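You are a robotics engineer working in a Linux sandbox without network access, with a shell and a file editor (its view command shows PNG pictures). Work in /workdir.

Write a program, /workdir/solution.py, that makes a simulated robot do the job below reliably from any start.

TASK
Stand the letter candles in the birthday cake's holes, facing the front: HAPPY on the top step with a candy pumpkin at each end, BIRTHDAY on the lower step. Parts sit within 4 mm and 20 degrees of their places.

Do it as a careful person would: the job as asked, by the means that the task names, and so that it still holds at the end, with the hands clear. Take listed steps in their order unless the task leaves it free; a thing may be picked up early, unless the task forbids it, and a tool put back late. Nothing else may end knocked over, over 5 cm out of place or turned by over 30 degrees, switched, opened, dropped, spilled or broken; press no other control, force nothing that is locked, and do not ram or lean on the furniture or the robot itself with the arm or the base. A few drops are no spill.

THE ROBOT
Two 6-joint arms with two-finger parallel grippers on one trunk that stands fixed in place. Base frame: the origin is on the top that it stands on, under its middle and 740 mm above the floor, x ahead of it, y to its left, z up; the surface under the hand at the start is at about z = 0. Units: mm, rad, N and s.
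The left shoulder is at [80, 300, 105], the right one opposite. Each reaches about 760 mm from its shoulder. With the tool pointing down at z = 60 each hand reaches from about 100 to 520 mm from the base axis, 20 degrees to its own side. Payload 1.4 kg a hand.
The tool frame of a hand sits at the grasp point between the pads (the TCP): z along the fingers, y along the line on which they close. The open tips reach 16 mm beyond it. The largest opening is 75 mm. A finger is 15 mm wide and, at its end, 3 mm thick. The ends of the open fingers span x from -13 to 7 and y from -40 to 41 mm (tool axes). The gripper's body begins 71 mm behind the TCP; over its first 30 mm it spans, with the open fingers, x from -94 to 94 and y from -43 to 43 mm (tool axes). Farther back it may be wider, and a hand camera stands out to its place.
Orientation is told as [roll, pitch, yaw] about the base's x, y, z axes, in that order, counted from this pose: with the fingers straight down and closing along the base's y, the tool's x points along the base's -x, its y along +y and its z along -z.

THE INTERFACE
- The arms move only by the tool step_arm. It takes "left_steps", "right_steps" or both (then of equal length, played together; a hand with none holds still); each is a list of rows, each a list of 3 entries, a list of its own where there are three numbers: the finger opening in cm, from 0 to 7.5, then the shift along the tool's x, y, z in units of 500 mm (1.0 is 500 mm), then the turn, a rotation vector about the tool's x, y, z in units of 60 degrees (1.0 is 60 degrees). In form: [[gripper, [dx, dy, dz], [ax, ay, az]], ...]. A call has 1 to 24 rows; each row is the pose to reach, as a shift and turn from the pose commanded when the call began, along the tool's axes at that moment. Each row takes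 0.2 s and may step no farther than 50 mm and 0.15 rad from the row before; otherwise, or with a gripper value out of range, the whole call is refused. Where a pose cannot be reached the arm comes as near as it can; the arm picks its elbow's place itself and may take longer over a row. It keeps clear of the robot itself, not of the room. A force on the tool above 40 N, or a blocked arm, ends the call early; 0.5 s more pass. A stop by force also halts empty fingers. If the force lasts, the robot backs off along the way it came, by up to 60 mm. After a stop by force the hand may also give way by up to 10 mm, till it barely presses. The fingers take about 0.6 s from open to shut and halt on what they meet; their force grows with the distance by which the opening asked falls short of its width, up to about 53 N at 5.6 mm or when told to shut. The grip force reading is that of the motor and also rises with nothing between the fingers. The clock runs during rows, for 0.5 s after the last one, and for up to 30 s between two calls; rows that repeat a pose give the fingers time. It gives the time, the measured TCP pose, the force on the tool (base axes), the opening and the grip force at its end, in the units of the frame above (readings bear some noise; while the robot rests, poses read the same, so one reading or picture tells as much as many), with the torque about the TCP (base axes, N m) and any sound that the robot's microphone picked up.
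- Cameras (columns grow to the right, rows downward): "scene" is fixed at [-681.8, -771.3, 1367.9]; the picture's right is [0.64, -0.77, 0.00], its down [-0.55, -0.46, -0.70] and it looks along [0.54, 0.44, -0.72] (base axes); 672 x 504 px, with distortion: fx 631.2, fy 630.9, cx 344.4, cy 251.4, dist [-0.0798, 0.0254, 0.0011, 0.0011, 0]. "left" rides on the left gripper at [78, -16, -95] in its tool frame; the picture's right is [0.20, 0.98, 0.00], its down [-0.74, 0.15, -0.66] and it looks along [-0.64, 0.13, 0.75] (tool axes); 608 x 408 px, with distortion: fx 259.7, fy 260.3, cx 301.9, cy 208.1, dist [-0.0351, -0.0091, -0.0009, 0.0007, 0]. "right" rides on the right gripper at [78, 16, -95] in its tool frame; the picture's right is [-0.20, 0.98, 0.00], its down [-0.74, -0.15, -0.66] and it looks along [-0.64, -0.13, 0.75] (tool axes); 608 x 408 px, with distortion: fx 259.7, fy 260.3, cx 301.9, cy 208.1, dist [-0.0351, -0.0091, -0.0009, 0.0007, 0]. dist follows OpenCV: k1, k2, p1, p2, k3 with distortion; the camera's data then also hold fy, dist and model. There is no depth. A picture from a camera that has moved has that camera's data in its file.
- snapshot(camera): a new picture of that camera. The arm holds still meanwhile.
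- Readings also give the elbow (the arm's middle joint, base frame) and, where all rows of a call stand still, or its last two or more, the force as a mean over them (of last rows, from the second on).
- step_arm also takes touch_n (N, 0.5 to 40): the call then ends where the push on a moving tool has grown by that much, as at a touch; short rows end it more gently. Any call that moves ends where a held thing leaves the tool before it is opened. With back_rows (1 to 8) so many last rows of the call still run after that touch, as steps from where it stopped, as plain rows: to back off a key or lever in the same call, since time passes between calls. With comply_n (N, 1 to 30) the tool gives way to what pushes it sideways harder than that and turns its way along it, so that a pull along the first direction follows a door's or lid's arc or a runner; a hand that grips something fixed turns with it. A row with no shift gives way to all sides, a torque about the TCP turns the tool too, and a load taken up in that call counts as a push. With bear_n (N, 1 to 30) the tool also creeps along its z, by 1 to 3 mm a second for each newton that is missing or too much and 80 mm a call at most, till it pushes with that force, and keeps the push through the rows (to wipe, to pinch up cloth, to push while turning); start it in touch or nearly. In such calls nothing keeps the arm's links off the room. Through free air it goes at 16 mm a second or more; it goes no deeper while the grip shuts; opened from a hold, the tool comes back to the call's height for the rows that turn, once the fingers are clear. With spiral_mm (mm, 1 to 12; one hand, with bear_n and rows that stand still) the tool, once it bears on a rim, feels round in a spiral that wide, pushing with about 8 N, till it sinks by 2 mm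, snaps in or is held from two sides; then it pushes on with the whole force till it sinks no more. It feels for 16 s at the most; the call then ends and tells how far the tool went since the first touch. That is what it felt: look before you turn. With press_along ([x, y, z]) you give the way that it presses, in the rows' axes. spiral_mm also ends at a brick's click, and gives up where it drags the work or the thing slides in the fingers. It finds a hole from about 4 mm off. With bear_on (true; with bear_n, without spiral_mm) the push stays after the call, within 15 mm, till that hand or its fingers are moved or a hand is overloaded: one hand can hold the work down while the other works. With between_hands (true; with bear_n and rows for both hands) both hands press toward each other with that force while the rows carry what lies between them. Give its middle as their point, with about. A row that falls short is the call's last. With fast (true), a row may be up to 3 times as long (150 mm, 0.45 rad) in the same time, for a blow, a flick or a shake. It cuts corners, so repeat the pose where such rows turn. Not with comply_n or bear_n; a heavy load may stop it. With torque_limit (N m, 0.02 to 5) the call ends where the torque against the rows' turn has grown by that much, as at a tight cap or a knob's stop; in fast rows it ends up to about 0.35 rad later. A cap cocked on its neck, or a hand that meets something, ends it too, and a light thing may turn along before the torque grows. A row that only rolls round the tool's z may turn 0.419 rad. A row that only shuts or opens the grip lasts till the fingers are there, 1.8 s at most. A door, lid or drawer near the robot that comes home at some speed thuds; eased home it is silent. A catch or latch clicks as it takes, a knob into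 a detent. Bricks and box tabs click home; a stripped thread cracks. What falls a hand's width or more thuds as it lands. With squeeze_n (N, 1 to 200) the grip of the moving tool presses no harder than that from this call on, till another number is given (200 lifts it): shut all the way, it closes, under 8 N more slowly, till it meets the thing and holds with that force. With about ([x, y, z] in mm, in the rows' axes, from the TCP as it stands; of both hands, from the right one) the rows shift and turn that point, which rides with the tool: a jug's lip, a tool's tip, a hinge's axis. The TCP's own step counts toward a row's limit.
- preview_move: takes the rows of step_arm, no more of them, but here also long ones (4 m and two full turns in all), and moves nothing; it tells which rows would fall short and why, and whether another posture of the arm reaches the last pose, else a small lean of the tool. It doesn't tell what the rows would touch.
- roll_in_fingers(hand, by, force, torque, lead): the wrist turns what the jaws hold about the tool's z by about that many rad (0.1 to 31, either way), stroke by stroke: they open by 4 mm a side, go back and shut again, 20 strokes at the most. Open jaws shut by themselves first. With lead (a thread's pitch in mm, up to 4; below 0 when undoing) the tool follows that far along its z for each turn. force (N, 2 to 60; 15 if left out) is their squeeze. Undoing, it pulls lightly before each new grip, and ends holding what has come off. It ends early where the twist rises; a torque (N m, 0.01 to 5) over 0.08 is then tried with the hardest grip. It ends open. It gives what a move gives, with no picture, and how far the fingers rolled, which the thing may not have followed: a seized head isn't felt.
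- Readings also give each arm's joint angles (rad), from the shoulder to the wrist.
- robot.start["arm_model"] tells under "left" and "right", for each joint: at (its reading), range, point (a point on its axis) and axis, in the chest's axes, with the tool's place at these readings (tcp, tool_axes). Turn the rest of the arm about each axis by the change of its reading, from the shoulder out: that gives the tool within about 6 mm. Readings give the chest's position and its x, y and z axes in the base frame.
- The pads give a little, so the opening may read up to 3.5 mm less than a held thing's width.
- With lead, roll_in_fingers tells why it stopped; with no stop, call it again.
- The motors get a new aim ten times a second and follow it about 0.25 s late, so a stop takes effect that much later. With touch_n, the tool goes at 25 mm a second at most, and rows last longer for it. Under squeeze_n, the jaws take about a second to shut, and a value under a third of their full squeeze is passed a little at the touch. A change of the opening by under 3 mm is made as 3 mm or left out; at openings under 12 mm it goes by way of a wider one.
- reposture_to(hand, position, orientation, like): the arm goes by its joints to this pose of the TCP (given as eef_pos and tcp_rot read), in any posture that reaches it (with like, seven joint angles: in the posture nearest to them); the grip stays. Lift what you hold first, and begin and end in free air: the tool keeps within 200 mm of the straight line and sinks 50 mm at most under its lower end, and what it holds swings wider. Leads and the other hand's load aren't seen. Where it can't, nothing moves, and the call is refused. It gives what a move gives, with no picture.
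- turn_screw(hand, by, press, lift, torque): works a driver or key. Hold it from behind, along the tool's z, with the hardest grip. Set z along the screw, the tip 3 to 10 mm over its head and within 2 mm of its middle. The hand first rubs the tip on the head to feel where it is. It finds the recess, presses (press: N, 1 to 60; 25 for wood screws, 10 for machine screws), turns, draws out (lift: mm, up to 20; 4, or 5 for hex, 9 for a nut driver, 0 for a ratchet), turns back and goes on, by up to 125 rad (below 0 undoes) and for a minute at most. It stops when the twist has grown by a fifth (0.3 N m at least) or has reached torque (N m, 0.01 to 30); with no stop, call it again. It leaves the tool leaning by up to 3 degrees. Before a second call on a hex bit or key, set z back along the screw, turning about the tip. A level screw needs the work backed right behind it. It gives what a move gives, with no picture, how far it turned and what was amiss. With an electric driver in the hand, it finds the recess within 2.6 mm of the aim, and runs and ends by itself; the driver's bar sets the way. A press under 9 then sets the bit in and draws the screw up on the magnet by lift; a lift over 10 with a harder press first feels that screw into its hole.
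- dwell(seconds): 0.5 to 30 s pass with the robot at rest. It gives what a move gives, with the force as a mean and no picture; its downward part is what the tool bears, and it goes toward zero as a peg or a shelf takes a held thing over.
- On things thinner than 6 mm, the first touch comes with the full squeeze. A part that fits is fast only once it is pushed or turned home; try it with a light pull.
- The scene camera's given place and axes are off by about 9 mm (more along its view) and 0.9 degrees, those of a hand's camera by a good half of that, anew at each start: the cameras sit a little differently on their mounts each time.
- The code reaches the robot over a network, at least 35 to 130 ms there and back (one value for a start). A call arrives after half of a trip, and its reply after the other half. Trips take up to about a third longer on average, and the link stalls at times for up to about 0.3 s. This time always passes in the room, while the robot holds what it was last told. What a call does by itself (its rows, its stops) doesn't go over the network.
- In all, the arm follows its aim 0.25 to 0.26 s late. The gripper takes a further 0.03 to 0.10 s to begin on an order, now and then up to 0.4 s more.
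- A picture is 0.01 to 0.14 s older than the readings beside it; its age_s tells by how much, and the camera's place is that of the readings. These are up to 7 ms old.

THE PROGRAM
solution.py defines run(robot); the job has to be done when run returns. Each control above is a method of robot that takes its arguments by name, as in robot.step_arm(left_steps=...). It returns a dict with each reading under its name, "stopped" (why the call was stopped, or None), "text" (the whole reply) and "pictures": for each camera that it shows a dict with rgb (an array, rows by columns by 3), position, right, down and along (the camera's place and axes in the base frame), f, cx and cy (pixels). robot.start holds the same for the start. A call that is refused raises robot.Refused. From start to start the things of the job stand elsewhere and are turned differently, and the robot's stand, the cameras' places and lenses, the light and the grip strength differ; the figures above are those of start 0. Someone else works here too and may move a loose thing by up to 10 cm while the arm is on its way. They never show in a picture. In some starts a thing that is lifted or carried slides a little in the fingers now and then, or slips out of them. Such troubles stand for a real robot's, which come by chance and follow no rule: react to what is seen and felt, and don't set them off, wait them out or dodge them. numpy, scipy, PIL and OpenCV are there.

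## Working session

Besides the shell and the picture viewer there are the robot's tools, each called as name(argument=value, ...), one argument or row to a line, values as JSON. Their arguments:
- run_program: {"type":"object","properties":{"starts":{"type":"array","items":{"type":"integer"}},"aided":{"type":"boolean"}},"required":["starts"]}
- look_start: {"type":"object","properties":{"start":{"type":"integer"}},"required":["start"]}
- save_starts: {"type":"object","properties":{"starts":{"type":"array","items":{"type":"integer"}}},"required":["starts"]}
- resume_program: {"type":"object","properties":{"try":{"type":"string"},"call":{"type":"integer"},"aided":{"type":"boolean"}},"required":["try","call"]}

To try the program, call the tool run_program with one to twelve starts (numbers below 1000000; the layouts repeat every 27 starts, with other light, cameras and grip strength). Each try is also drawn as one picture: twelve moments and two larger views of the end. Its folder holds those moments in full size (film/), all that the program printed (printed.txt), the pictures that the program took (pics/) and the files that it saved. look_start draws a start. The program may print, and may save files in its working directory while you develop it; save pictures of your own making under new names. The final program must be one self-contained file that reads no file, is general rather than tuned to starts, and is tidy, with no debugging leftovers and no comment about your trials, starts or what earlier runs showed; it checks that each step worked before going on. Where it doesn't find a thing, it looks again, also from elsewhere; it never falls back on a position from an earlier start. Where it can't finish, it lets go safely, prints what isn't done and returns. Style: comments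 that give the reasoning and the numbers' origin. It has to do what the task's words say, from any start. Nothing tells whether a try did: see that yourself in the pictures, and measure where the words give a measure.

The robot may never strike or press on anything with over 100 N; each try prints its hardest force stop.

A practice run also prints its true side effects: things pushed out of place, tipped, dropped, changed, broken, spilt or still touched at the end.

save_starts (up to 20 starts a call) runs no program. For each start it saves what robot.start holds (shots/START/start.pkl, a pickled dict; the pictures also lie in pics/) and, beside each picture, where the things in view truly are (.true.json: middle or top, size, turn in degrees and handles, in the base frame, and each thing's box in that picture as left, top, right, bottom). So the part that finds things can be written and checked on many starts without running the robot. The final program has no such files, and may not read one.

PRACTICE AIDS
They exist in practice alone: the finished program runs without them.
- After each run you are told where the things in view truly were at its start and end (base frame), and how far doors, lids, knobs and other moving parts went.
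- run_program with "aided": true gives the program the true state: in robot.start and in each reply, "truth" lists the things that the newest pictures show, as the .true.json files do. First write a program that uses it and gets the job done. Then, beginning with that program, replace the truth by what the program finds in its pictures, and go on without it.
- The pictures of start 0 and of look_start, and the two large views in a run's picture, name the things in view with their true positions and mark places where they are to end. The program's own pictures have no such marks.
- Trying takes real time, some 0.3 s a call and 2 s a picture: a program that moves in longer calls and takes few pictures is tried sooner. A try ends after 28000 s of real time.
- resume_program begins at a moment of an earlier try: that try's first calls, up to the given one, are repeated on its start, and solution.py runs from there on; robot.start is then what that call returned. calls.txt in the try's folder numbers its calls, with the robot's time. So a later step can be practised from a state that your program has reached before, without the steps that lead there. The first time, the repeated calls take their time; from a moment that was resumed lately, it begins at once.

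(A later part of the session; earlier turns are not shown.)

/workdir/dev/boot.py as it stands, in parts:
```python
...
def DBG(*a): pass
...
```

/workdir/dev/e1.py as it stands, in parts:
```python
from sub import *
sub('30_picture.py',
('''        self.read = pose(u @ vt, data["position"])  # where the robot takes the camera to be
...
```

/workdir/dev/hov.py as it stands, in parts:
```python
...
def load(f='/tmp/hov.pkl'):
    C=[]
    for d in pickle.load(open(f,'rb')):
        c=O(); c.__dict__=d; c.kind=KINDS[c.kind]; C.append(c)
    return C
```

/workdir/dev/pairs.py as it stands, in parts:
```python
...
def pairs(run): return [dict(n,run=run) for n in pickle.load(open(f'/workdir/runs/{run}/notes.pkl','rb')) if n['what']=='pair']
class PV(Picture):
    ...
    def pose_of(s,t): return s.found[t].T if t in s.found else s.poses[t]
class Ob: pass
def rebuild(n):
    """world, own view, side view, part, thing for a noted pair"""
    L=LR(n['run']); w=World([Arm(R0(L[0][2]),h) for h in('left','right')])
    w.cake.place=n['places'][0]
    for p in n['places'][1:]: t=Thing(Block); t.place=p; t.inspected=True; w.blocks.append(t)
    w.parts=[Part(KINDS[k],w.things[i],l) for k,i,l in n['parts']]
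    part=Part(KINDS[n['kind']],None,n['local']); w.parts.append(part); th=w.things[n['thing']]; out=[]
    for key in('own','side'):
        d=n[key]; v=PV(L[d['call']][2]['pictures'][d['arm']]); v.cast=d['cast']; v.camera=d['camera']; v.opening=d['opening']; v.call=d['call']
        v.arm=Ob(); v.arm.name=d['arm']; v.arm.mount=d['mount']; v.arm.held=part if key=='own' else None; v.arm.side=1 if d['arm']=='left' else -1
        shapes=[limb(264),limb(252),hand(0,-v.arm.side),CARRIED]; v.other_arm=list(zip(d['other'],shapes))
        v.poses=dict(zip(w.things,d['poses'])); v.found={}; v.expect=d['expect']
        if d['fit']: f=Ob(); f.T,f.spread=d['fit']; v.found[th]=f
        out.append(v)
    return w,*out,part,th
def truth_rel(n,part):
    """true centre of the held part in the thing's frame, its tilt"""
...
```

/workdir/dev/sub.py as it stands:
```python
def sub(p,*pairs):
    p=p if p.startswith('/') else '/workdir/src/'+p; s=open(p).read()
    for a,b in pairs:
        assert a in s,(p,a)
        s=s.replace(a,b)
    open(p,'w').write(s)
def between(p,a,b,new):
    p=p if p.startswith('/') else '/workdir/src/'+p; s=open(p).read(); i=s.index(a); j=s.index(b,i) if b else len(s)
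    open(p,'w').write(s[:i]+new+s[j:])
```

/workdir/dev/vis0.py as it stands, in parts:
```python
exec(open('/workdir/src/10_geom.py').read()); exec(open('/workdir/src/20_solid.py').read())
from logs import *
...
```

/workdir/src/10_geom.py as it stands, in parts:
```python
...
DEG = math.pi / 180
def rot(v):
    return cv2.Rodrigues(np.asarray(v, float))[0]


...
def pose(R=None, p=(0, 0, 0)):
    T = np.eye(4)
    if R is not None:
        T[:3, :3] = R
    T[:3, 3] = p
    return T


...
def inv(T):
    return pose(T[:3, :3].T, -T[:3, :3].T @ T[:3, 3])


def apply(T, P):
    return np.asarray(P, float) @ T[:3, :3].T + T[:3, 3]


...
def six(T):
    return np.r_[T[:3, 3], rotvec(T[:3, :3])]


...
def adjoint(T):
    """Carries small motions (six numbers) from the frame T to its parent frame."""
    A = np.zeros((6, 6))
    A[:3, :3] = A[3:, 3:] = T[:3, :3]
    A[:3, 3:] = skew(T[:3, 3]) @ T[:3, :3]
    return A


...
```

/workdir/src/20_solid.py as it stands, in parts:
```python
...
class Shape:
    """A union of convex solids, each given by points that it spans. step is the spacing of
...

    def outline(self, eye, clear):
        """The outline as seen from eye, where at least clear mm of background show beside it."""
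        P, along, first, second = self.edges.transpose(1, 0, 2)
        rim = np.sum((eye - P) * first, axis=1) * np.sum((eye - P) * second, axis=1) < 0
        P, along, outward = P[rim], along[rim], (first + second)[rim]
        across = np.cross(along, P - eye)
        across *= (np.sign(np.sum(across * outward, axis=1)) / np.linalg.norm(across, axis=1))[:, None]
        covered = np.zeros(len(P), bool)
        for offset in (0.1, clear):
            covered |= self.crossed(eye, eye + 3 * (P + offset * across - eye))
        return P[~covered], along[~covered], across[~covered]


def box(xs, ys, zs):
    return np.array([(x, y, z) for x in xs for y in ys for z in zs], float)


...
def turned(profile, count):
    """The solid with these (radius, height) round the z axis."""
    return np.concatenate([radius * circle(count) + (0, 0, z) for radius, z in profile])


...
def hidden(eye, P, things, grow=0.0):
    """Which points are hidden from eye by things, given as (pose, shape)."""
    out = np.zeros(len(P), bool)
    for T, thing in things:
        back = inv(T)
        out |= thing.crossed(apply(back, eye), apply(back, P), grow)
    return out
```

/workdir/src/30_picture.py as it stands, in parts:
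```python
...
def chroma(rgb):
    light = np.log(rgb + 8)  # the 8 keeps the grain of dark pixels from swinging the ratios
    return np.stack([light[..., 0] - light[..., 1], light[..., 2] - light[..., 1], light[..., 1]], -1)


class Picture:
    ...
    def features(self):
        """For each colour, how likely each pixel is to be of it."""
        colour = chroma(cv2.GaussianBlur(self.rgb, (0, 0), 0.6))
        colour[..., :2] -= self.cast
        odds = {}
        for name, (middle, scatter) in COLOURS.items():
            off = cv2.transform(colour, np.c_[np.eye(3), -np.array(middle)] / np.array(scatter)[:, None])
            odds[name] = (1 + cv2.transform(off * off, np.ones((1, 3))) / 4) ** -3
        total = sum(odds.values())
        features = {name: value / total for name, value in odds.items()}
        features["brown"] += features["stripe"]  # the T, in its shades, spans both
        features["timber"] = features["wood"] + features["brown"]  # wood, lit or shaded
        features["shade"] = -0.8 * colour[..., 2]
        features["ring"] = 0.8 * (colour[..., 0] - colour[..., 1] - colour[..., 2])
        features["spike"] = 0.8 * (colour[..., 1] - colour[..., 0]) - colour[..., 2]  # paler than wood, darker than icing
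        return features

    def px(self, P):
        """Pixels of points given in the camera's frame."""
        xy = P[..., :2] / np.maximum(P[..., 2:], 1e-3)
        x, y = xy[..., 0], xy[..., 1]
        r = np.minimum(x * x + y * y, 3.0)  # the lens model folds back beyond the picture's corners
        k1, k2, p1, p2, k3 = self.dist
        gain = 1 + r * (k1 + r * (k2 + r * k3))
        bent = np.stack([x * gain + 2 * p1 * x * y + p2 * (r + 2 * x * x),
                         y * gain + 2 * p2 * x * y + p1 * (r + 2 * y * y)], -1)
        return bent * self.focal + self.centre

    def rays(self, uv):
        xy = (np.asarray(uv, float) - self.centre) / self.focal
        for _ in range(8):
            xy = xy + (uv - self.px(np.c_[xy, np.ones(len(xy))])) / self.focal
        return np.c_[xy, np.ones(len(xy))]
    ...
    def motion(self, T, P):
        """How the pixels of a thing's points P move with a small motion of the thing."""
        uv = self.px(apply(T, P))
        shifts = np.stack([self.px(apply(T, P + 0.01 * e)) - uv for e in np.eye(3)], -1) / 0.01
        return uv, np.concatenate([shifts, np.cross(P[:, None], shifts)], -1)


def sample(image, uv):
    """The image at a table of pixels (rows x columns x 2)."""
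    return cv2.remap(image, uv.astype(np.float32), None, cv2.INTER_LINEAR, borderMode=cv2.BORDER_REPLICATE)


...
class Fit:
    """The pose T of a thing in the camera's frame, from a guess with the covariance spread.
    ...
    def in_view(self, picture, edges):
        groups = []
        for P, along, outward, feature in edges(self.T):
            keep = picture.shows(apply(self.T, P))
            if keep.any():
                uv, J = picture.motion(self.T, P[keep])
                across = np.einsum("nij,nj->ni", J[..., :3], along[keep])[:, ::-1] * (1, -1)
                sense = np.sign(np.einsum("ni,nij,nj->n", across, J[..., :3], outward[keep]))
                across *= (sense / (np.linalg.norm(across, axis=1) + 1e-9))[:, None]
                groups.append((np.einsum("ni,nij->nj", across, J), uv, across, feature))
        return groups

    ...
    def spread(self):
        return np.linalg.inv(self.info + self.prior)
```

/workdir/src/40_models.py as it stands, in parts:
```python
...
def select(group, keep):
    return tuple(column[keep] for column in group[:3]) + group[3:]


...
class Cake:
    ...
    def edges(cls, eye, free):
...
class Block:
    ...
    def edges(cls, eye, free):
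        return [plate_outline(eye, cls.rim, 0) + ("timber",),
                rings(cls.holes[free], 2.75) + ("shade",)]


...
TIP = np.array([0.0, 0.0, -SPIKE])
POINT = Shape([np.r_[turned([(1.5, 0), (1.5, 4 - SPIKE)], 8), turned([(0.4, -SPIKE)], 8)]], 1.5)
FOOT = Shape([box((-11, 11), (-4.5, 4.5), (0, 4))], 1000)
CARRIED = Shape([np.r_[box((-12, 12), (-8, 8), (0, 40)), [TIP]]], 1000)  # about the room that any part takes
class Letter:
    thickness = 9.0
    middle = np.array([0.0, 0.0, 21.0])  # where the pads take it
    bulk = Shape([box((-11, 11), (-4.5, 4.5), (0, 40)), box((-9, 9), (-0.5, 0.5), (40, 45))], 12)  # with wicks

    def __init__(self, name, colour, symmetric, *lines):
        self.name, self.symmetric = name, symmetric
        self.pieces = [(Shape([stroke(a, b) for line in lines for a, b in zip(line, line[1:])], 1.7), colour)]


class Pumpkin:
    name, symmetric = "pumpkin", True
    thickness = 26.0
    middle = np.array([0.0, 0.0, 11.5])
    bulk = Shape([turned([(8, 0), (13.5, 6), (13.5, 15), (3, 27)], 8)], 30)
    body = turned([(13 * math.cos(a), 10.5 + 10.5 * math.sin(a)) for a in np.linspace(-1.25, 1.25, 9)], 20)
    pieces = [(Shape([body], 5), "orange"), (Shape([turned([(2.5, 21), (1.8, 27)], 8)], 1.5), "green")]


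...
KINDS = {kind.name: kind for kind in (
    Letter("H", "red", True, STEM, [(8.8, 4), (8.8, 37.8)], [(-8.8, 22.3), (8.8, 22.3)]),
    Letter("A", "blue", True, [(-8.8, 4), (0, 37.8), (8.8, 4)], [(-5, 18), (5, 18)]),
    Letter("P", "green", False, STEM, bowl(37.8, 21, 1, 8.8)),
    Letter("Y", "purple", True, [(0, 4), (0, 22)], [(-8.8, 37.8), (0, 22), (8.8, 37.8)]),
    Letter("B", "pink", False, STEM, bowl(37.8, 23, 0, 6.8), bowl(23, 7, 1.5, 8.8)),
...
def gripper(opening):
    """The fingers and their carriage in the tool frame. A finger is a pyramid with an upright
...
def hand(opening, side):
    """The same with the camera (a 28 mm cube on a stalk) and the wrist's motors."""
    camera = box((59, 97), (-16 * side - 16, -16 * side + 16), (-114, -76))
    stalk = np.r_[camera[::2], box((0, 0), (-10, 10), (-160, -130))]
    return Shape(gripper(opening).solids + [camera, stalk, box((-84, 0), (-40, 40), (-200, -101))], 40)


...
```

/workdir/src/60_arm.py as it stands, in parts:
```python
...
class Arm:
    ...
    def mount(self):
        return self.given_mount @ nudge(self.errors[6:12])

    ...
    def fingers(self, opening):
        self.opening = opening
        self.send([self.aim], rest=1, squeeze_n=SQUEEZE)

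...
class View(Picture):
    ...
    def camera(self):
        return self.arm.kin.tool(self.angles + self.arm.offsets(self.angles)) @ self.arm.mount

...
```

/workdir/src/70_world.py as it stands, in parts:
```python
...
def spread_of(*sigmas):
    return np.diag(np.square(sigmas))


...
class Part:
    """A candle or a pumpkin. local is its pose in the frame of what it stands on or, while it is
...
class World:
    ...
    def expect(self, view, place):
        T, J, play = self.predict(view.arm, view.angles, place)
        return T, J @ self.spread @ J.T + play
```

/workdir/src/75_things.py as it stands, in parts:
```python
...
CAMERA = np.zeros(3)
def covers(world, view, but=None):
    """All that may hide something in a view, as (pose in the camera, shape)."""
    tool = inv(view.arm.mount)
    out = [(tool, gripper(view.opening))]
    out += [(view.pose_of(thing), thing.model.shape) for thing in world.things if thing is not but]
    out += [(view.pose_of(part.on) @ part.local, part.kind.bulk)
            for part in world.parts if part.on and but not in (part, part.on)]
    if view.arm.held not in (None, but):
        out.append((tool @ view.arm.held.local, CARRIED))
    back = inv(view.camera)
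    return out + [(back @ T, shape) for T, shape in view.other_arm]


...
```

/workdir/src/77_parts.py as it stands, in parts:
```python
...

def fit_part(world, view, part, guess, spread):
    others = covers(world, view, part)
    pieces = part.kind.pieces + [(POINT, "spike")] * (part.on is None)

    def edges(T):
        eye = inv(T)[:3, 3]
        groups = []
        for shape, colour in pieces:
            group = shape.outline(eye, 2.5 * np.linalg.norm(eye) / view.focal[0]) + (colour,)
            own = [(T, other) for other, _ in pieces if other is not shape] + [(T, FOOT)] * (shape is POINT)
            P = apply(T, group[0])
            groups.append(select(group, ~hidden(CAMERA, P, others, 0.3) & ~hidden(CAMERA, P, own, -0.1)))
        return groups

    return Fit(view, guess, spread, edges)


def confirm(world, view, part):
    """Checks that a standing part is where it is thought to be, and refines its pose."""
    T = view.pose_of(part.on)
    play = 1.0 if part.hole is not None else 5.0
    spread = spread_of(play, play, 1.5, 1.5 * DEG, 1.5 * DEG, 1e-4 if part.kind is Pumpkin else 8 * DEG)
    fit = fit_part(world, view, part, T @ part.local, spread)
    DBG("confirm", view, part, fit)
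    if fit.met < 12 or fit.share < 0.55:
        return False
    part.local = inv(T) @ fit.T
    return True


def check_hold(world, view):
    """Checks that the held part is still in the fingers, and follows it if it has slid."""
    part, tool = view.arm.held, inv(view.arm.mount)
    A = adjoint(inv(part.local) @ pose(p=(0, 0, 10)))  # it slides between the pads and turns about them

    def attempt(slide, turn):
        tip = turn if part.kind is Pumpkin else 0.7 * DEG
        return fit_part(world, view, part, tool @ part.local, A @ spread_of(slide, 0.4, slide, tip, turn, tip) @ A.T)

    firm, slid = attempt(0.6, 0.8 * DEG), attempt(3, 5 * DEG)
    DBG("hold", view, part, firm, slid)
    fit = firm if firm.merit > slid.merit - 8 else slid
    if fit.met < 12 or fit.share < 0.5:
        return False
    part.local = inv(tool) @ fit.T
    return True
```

View /workdir/view/a.png

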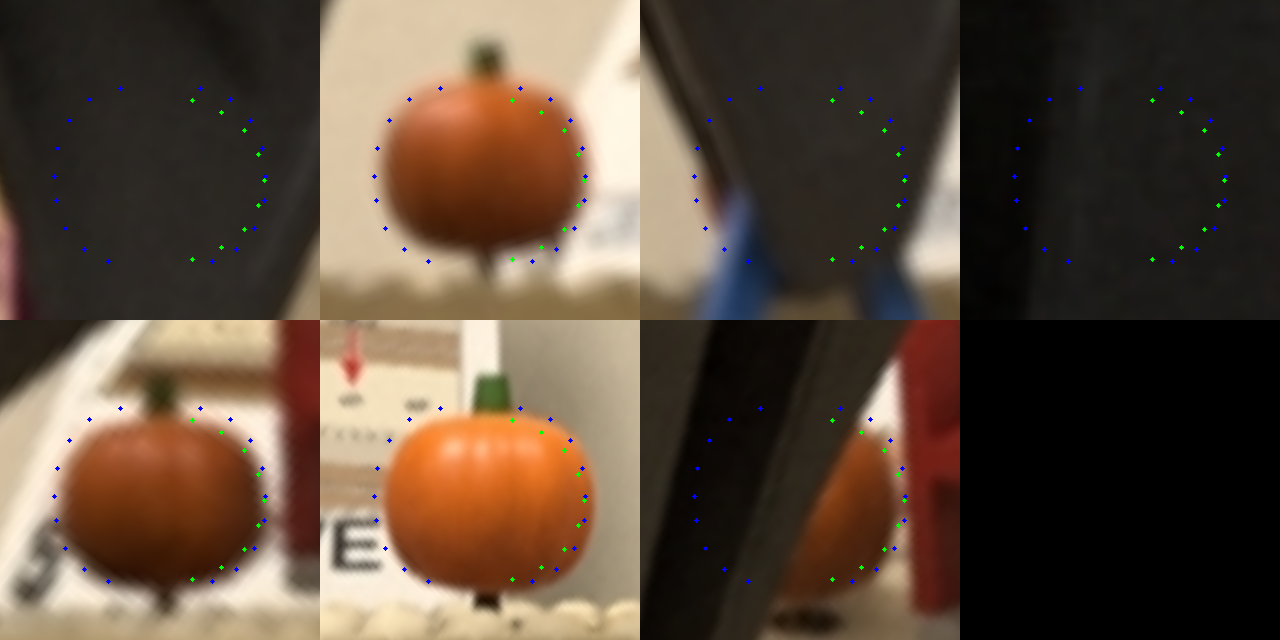

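```bash
cd /workdir/dev; export OMP_NUM_THREADS=1; python - <<'E'
from sub import *
sub('40_models.py',('''    body = turned([(13 * math.cos(a), 10.5 + 10.5 * math.sin(a)) for a in np.linspace(-1.25, 1.25, 9)], 20)
    pieces = [(Shape([body], 5), "orange"),''','''    body = turned([(r, 10.6 + side * z) for side in (1, -1)
                   for r, z in ((13, 1.8), (12.3, 5), (10.7, 7.6), (8.2, 9.4), (4, 10.6))], 20)
    pieces = [(Shape([body], 2), "orange"),'''),
('''FOOT = Shape([box((-11, 11), (-4.5, 4.5), (0, 4))], 1000)''','''FOOT = Shape([box((-11, 11), (-4.5, 4.5), (0, 4))], 1.5)'''),
('''    bulk = Shape([box((-11, 11), (-4.5''','''    pale = [POINT, FOOT]
    bulk = Shape([box((-11, 11), (-4.5'''),
('''    bulk = Shape([turned([(8, 0)''','''    pale = [POINT]
    bulk = Shape([turned([(8, 0)'''))
sub('20_solid.py',('''    def outline(self, eye, clear):''','''    def creases(self, eye):
        """All edges that are turned toward eye: (points, along, outward)."""
        P, along, first, second = self.edges.transpose(1, 0, 2)
        shown = np.maximum(np.sum((eye - P) * first, axis=1), np.sum((eye - P) * second, axis=1)) > 0
        return P[shown], along[shown], (first + second)[shown]

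    def outline(self, eye, clear):'''))
sub('30_picture.py',('''        features["spike"] = 0.8 * (colour[..., 1] - colour[..., 0]) - colour[..., 2]  # paler than wood, darker than icing
        return features
''','''        return features

    @functools.cached_property
    def grain(self):
        """The direction of any edge, light to dark or dark to light, as the cosine and sine of twice
        its normal's angle. It fades off the edge's middle, and at steps as low as the noise (0.02)."""
        dy, dx = np.gradient(chroma(cv2.GaussianBlur(self.rgb, (0, 0), 0.7)) * np.float32((2, 2, 1)), axis=(0, 1))
        xx, yy, xy = ((a * b).sum(axis=-1) for a, b in ((dx, dx), (dy, dy), (dx, dy)))
        return np.dstack([xx - yy, 2 * xy]) / (ndimage.maximum_filter(xx + yy, 3)[..., None] + 0.02 ** 2)

    def normals(self, T, P, along, outward):
        """Of edge points: their pixels, their motion, and the way across each edge, outward."""
        uv, J = self.motion(T, P)
        across = np.einsum("nij,nj->ni", J[..., :3], along)[:, ::-1] * (1, -1)
        sense = np.sign(np.einsum("ni,nij,nj->n", across, J[..., :3], outward))
        return uv, J, across * (sense / (np.linalg.norm(across, axis=1) + 1e-9))[:, None]
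'''),
('''                uv, J = picture.motion(self.T, P[keep])
                across = np.einsum("nij,nj->ni", J[..., :3], along[keep])[:, ::-1] * (1, -1)
                sense = np.sign(np.einsum("ni,nij,nj->n", across, J[..., :3], outward[keep]))
                across *= (sense / (np.linalg.norm(across, axis=1) + 1e-9))[:, None]
''','''                uv, J, across = picture.normals(self.T, P[keep], along[keep], outward[keep])
'''))
between('77_parts.py','def fit_part(','def confirm(','''def part_edges(view, T, pieces, others):
    """The edges that show of a part at the pose T. pieces are its (shape, colour)."""
    eye, groups = inv(T)[:3, 3], []
    for shape, colour in pieces:
        group = shape.creases(eye) if shape is FOOT else shape.outline(eye, 2 * np.linalg.norm(eye) / view.focal[0])
        own = [(T, other) for other, _ in pieces if other is not shape]
        P = apply(T, group[0])
        groups.append(select(group + (colour,), ~hidden(CAMERA, P, others, 0.3) & ~hidden(CAMERA, P, own, -0.1)))
    return groups


''')
sub('77_parts.py',('''    fit = fit_part(world, view, part, T @ part.local, spread)
''','''    others = covers(world, view, part)
    fit = Fit(view, T @ part.local, spread, lambda guess: part_edges(view, guess, part.kind.pieces, others))
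'''))
between('77_parts.py','def check_hold(',None,'''def bell(offsets, spread):
    """The normal density, up to a factor, of offsets (... x n) with the covariance spread."""
    return np.exp(-0.5 * np.sum(offsets @ np.linalg.inv(spread) * offsets, axis=-1))


PADS = np.array([0.0, 0.0, 10.0])  # their middle, in the tool frame
STEPS = np.arange(-12, 12.1, 0.5)
GRID = np.stack(np.meshgrid(STEPS, STEPS), -1).astype(np.float32)  # mm


class Hold:
    """The odds for how a part sits in the fingers. The flat pads let it turn about their middle and
    shift between them, and nothing else. The hand's own camera sees it edge on, which leaves
    the turn open; the other hand's camera sees its face, but small. Together they settle it."""

    TURNS = np.arange(-33, 33.1, 1.5) * DEG

    def __init__(self, part):
        self.part, self.taken = part, part.local
        self.odds = self.around(2 * DEG, 2.0)  # how well a part's pose is known when it is taken

    def around(self, turn, shift):
        odds = bell(self.TURNS[:, None], spread_of(turn))[:, None, None] * bell(GRID, spread_of(shift, shift))
        return odds / odds.sum()

    def local(self, turn, x=0.0, z=0.0):
        return pose(rot([0, turn, 0]), PADS + (x, 0, z)) @ pose(p=-PADS) @ self.taken

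    def matches(self, world, view, tool):
        """For each turn and each shift of GRID across the line of sight, how many pixels of the
        part's edges lie on edges of the picture. Also the shift that a move of the tool makes."""
        kind = self.part.kind
        (shape, colour), foot = kind.pieces[0], apply(self.taken, (0, 0, 0))
        pieces = [(shape, colour)] + [(pale, None) for pale in kind.pale]
        others = covers(world, view, self.part) + [(tool, gripper(round(kind.thickness)))]
        scale = view.focal[0] / apply(tool, foot)[2]
        falls = -2.5 * np.dstack(np.gradient(view.features[colour])[::-1])  # 1 on a sharp edge
        table = np.zeros(self.odds.shape)
        for turn, scores in zip(self.TURNS, table):
            T = tool @ self.local(turn)
            for P, along, outward, coloured in part_edges(view, T, pieces, others):
                if len(P):
                    uv, J, across = view.normals(T, P, along, outward)
                    length = np.minimum(np.linalg.norm(np.einsum("nij,nj->ni", J[..., :3], along), axis=1), 1.5)
                    if not coloured:
                        across = np.c_[across[:, 0] ** 2 - across[:, 1] ** 2, 2 * across.prod(axis=1)]
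                    seen = sample(falls if coloured else view.grain, uv[:, None] + scale * GRID.reshape(-1, 2))
                    # An edge that isn't there counts a fifth against.
                    scores += (np.einsum("nsk,nk->s", seen, length[:, None] * across) - 0.2 * length.sum()).reshape(scores.shape)
        return table, view.motion(tool, foot[None])[1][0, :, :3] / scale

    def weigh(self, table, J, spread):
        """Takes in a view's table of matches, given the covariance of the tool's place in that view."""
        kernel = bell(GRID, J @ spread @ J.T + spread_of(0.3, 0.3))
        at = (GRID @ J[:, [0, 2]].T - STEPS[0]) * 2
        likelihood = np.exp(table - table.max())
        for odds, layer in zip(self.odds, likelihood):
            odds *= np.maximum(sample(cv2.filter2D(layer, -1, kernel), at), 0) + 1e-7
        self.odds /= self.odds.sum()

    def update(self, world, own, side, tool, spread):
        """Takes in a view from each hand. tool is the tool's pose in the second, spread the covariance
        of its place. Sets the part's pose in the fingers, and gives how far the tool is truly off
        that place (in its own axes), and how far the spike's tip may be from where it seems."""
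        self.odds = 0.97 * self.odds + 0.03 * self.around(20 * DEG, 3.5)  # it may have slid meanwhile
        # Points along an edge err together, so it takes several for one unit of log odds.
        table, J = self.matches(world, own, inv(own.arm.mount))
        self.weigh(table / OPT["own"], J, spread_of(0.5, 0.5, 0.5))
        table, J = self.matches(world, side, tool)
        table /= OPT["side"]
        self.weigh(table, J, spread)

        turns = self.odds.sum(axis=(1, 2))
        near = np.abs(self.TURNS - self.TURNS[ndimage.uniform_filter1d(turns, 3).argmax()]) < 5 * DEG
        turn = np.average(self.TURNS[near], weights=turns[near])
        shift = np.average(GRID.reshape(-1, 2), axis=0, weights=self.odds[near].sum(axis=0).ravel())
        self.part.local = self.local(turn, *shift)
        left, seen = GRID - J[:, [0, 2]] @ shift, J @ spread @ J.T + spread_of(0.3, 0.3)
        layer = table[np.abs(self.TURNS - turn).argmin()]
        left = np.average(left.reshape(-1, 2), axis=0, weights=(np.exp(layer - layer.max()) * bell(left, seen)).ravel() + 1e-12)
        doubt = np.linalg.norm(self.part.kind.middle - TIP) / 2 * math.sqrt(turns @ (self.TURNS - turn) ** 2)
        DBG("hold", turn, shift, doubt, left)
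        return spread @ J.T @ np.linalg.solve(seen, left), doubt


OPT = dict(own=4.0, side=2.0, floor=0.8)


def sight(world, hold, own, side, thing):
    """From a view of each hand: the thing's pose as the carrying arm has to take it for its next
    short move, and how far the spike's tip may be from where it seems."""
    (here, first), (there, second) = (
        (view.found[thing].T, view.found[thing].spread) if thing in view.found else world.expect(view, thing.place)
        for view in (own, side))
    tool = inv(own.arm.mount @ here)  # in the thing's frame
    lever = adjoint(inv(tool @ pose(p=hold.taken[:3, 3])))[:3]
    off, doubt = hold.update(world, own, side, there @ tool, lever @ (first + second) @ lever.T + OPT["floor"] ** 2 * np.eye(3))
    return own.camera @ inv(own.arm.mount) @ pose(p=-off) @ inv(tool), doubt
''')
sub('75_things.py',('''    return out + [(back @ T, shape) for T, shape in view.other_arm]
''','''    if but is not None and but is view.arm.other.held:
        return out
    return out + [(back @ T, shape) for T, shape in view.other_arm]
'''))
sub('/workdir/dev/pairs.py',("v.arm.side=1 if d['arm']=='left' else -1","v.arm.side=1 if d['arm']=='left' else -1; v.arm.other=Ob(); v.arm.other.held=None if key=='own' else part"),
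("        out.append(v)\n","        out.append(v)\n    w.expect=lambda v,p: v.expect\n"))
E
cat > ph.py <<'E'
from pairs import *
def allpairs(): return [n for s in (30,34,31,39,37,28) for n in pairs(f'015_start{s}')]
N=allpairs(); rows=[]; half=int(sys.argv[1])
for k in range(0,len(N),3)[half::2]:
  for slide in (0,[17,-17,10,-10,24,-24][k//6%6]):
    hold=None
    for n in N[k:k+3]:
        w,own,side,part,th=rebuild(n); true=part.local
        if hold is None:
            rng=np.random.default_rng(k); d=rng.normal(0,1.5,3)*(1,0,1)*(slide!=0)
            part.local=pose(rot([0,slide*DEG,0]),PADS+d)@pose(p=-PADS)@part.local; hold=Hold(part); hold.cache={}
        hold.part=part; part.local=hold.taken
        tabs=[]; m=Hold.matches; hold.matches=lambda *a: (tabs.append(m(hold,*a)),(tabs[-1][0].copy(),tabs[-1][1]))[1]
        u=Hold.update; args=[]; hold.update=lambda *a: (args.append(a[-1]),u(hold,*a))[1]
        base,doubt=sight(w,hold,own,side,th)
        tool=inv(own.arm.mount@own.pose_of(th))
        rows.append(dict(run=n['run'][-2:],call=side.call,kind=n['kind'],slide=slide,k=k,taken=hold.taken,true=true,tabs=[(t.astype(np.float16),J) for t,J in tabs],spread=args[0]-OPT['floor']**2*np.eye(3),tool=tool,truth=truth_rel(n,part),est=inv(base)@own.camera@inv(own.arm.mount)@part.local))
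pickle.dump(rows,open(f'/tmp/ph_{half}.pkl','wb'))
E
time (python ph.py 0 & python ph.py 1; wait)
cat > ph2.py <<'E'
from boot import *
R=sum([pickle.load(open(f'/tmp/ph_{k}.pkl','rb')) for k in (0,1)],[])
class O: pass
def ev(verbose=False):
    out=[]; key=None
    for r in R:
        if (r['k'],r['slide'])!=key: key=(r['k'],r['slide']); part=Part(KINDS[r['kind']],None,r['taken']); hold=Hold(part); i=0
        tabs=[(t.astype(float),J) for t,J in r['tabs']]; hold.matches=lambda *a: tabs.pop(0); own=O(); own.arm=O(); own.arm.mount=np.eye(4)
        off,doubt=hold.update(None,own,None,None,r['spread']+OPT['floor']**2*np.eye(3))
        X=r['tool']@pose(p=off)@part.local; th=six(inv(r['true'])@part.local); th=np.linalg.norm(th[3:])/DEG*np.sign(th[4])
        e=apply(X,[0,0,3 if r['kind']=='pumpkin' else 9])-r['truth'][0] if r['truth'] else np.full(3,np.nan)
        out.append((r,i,th,e,doubt,apply(X,TIP))); i+=1
    for sl in (False,True):
        for i in (0,1,2):
            S=[o for o in out if (o[0]['slide']!=0)==sl and o[1]==i]; E=np.array([o[3] for o in S]); TH=np.array([o[2] for o in S])
            print(' slid' if sl else ' firm',i,'sd',np.nanstd(E,0),'max',np.nanmax(abs(E),0).round(1),f'th sd {TH.std():.1f} max {abs(TH).max():.1f} n>5: {(abs(TH)>5).sum()}',end=' |' if i<2 else '\n')
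    if verbose:
        for r,i,th,e,doubt,tip in out:
            if abs(th)>4.5 or abs(e[:2]).max()>2.3 or doubt>1.2: print(r['run'],r['call'],r['kind'][:2],r['slide'],i,f'th {th:.1f} doubt {doubt:.1f}',e.round(1))
    return out
if __name__=='__main__':
    for a in sys.argv[1:]:
        OPT.update(eval(f'dict({a})')); print(OPT); ev(len(sys.argv)==2)
E
python ph2.py own=4
```

```text
Still running in the background as job /tmp/bash_jobs.1000/9be474892915 (pid 4800).
```

```bash
cat /tmp/bash_jobs.1000/9be474892915/stdout /tmp/bash_jobs.1000/9be474892915/stderr | cut -c1-260 | head -70
```

```text
{'own': 4, 'side': 2.0, 'floor': 0.8}
 firm 0 sd [0.86 0.79 0.76] max [2.6 2.4 2. ] th sd 1.1 max 2.7 n>5: 0 | firm 1 sd [0.73 0.67 0.71] max [2.4 1.5 2.4] th sd 1.3 max 3.4 n>5: 0 | firm 2 sd [0.85 0.67 0.81] max [2.7 1.5 2.7] th sd 1.4 max 3.6 n>5: 0
 slid 0 sd [1.01 0.81 0.77] max [2.8 2.4 2.2] th sd 2.9 max 9.4 n>5: 8 | slid 1 sd [0.8  0.67 0.75] max [2.3 1.6 2.5] th sd 2.1 max 8.6 n>5: 3 | slid 2 sd [0.82 0.67 0.83] max [2.8 1.5 2.7] th sd 1.9 max 7.2 n>5: 2
30 344 Y -10 0 th -5.3 doubt 0.8 [-1.7 -0.2  0.4]
30 442 pu 24 0 th 1.4 doubt 3.9 [-0.6 -0.4  0.9]
30 742 H 0 0 th -2.1 doubt 0.3 [ 0.9 -2.4 -1.2]
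30 742 H -17 0 th -2.9 doubt 0.4 [ 0.5 -2.4 -1.1]
34 555 R 10 0 th -6.9 doubt 1.1 [-1.9  0.7  1.8]
34 558 R 10 1 th -5.0 doubt 1.1 [-2.   0.8  1.6]
31 351 pu 10 0 th -9.4 doubt 1.0 [2.4 1.1 0.5]
31 467 pu -10 0 th -7.5 doubt 1.0 [ 0.5  1.  -0.3]
31 470 pu -10 1 th -5.5 doubt 1.7 [ 1.4  0.8 -0.3]
31 473 pu -10 2 th 3.1 doubt 1.6 [-1.   0.2 -0.6]
31 675 T -24 0 th -0.0 doubt 1.5 [0.2 0.8 1. ]
31 791 D 17 0 th 1.8 doubt 1.2 [0.1 0.8 2. ]
39 247 Y -10 0 th 1.0 doubt 1.7 [-0.7 -1.9  0.6]
37 556 T -10 0 th 5.3 doubt 1.5 [ 1.3 -0.2 -0.1]
30 494 pu 24 0 th -3.6 doubt 3.5 [ 1.  -0.2  1. ]
30 904 Y 10 0 th 5.4 doubt 1.7 [ 2.1 -1.6 -1.5]
34 116 A 0 2 th 1.3 doubt 0.2 [2.7 0.5 1. ]
34 110 A -10 0 th 0.7 doubt 0.4 [2.5 0.1 0.5]
34 116 A -10 2 th 0.8 doubt 0.2 [2.8 0.5 1.2]
34 393 pu 17 0 th -2.6 doubt 1.5 [-0.4  0.   1.7]
34 710 D -10 0 th 4.3 doubt 1.3 [1.2 0.2 1.1]
31 203 P 0 0 th -0.4 doubt 0.5 [-2.6  0.   1. ]
31 209 P 0 2 th -1.8 doubt 0.3 [-2.5 -0.2  2. ]
31 203 P 17 0 th -0.4 doubt 0.6 [-2.8  0.2  1. ]
31 209 P 17 2 th -1.7 doubt 0.3 [-2.6 -0.4  2. ]
31 300 Y 0 0 th -0.4 doubt 0.5 [-2.5  0.8  0.4]
31 303 Y 0 1 th 0.5 doubt 0.4 [-2.4  0.7  1. ]
31 300 Y -17 0 th -0.6 doubt 1.3 [-2.7  0.7  0.5]
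31 411 pu 10 0 th -8.8 doubt 0.7 [ 1.4 -1.1 -1.5]
31 415 pu 10 1 th -7.1 doubt 0.7 [ 1.4 -0.6 -1.8]
31 420 pu 10 2 th -6.5 doubt 0.6 [-0.  -1.  -0.7]
39 298 pu -10 0 th -9.4 doubt 0.6 [-1.4 -1.   1.1]
39 301 pu -10 1 th -8.6 doubt 0.8 [-1.5 -0.8  0.4]
39 304 pu -10 2 th -7.2 doubt 1.1 [-0.3 -1.1  1.5]

real	9m41.374s
user	18m32.658s
sys	0m7.784s
```

```bash
cd /workdir/dev; export OMP_NUM_THREADS=1; time (python ph2.py own=4,side=1 own=2,side=1 own=2,side=2 > /tmp/a.txt & python ph2.py own=8,side=1 own=3,side=1.3,floor=0.5 own=3,side=1.3,floor=1.3 > /tmp/b.txt; wait); cat /tmp/a.txt /tmp/b.txt
```

```text
{'own': 4, 'side': 1, 'floor': 0.8}
 firm 0 sd [0.89 0.8  0.8 ] max [2.6 2.5 2.4] th sd 1.4 max 3.1 n>5: 0 | firm 1 sd [0.75 0.67 0.74] max [2.1 1.5 2.5] th sd 1.4 max 3.5 n>5: 0 | firm 2 sd [0.86 0.67 0.86] max [2.7 1.5 2.8] th sd 1.6 max 4.3 n>5: 0
 slid 0 sd [0.93 0.82 0.81] max [2.7 2.4 2.2] th sd 2.3 max 9.4 n>5: 3 | slid 1 sd [0.77 0.67 0.8 ] max [2.3 1.5 2.6] th sd 1.9 max 6.3 n>5: 2 | slid 2 sd [0.85 0.68 0.88] max [2.8 1.5 2.8] th sd 1.8 max 5.1 n>5: 1
{'own': 2, 'side': 1, 'floor': 0.8}
 firm 0 sd [0.9 0.8 0.8] max [2.7 2.5 2.5] th sd 1.4 max 3.0 n>5: 0 | firm 1 sd [0.75 0.67 0.73] max [2.1 1.5 2.5] th sd 1.5 max 3.5 n>5: 0 | firm 2 sd [0.85 0.68 0.85] max [2.7 1.5 2.8] th sd 1.7 max 4.3 n>5: 0
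 slid 0 sd [0.93 0.8  0.8 ] max [2.8 2.4 2.2] th sd 2.1 max 8.6 n>5: 3 | slid 1 sd [0.75 0.67 0.79] max [2.  1.5 2.6] th sd 1.7 max 4.4 n>5: 0 | slid 2 sd [0.85 0.67 0.86] max [2.7 1.5 2.9] th sd 1.7 max 4.7 n>5: 0
{'own': 2, 'side': 2, 'floor': 0.8}
 firm 0 sd [0.88 0.79 0.75] max [2.7 2.4 2. ] th sd 1.2 max 2.7 n>5: 0 | firm 1 sd [0.73 0.66 0.7 ] max [2.3 1.5 2.4] th sd 1.4 max 3.5 n>5: 0 | firm 2 sd [0.86 0.67 0.81] max [2.7 1.5 2.5] th sd 1.5 max 3.7 n>5: 0
 slid 0 sd [0.93 0.8  0.76] max [2.9 2.4 2.1] th sd 2.5 max 9.5 n>5: 5 | slid 1 sd [0.8  0.66 0.75] max [2.1 1.7 2.5] th sd 1.8 max 5.0 n>5: 1 | slid 2 sd [0.87 0.67 0.83] max [2.8 1.5 2.8] th sd 1.8 max 4.6 n>5: 0
{'own': 8, 'side': 1, 'floor': 0.8}
 firm 0 sd [0.92 0.84 0.81] max [2.7 2.6 2.5] th sd 1.4 max 3.3 n>5: 0 | firm 1 sd [0.79 0.71 0.75] max [2.6 2.  2.5] th sd 1.5 max 3.5 n>5: 0 | firm 2 sd [0.88 0.69 0.88] max [2.7 1.6 2.8] th sd 1.6 max 4.3 n>5: 0
 slid 0 sd [0.93 0.86 0.82] max [2.7 2.5 2.2] th sd 2.5 max 9.7 n>5: 3 | slid 1 sd [0.79 0.72 0.83] max [2.5 2.3 2.6] th sd 2.0 max 6.9 n>5: 2 | slid 2 sd [0.87 0.72 0.9 ] max [2.8 1.8 2.8] th sd 1.9 max 5.8 n>5: 1
{'own': 3, 'side': 1.3, 'floor': 0.5}
 firm 0 sd [0.87 0.83 0.79] max [2.6 2.5 2.3] th sd 1.3 max 2.9 n>5: 0 | firm 1 sd [0.72 0.7  0.73] max [2.1 1.6 2.6] th sd 1.4 max 3.3 n>5: 0 | firm 2 sd [0.85 0.71 0.84] max [2.8 1.6 2.8] th sd 1.5 max 3.9 n>5: 0
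 slid 0 sd [0.94 0.84 0.8 ] max [2.7 2.4 2.2] th sd 2.5 max 9.3 n>5: 4 | slid 1 sd [0.76 0.71 0.78] max [2.3 1.7 2.6] th sd 1.9 max 7.2 n>5: 2 | slid 2 sd [0.84 0.71 0.86] max [2.8 1.6 2.9] th sd 1.8 max 5.1 n>5: 1
{'own': 3, 'side': 1.3, 'floor': 1.3}
 firm 0 sd [0.87 0.77 0.77] max [2.7 2.6 2. ] th sd 1.3 max 2.9 n>5: 0 | firm 1 sd [0.74 0.63 0.71] max [2.3 1.5 2.4] th sd 1.4 max 3.4 n>5: 0 | firm 2 sd [0.85 0.64 0.83] max [2.8 1.5 2.6] th sd 1.5 max 3.8 n>5: 0
 slid 0 sd [0.94 0.78 0.8 ] max [3.1 2.4 2.2] th sd 2.5 max 9.2 n>5: 4 | slid 1 sd [0.77 0.64 0.77] max [2.2 1.6 2.5] th sd 1.9 max 7.0 n>5: 2 | slid 2 sd [0.85 0.64 0.87] max [3.  1.5 2.8] th sd 1.7 max 5.1 n>5: 1
real	2m47.851s
user	5m10.921s
sys	0m0.728s
```

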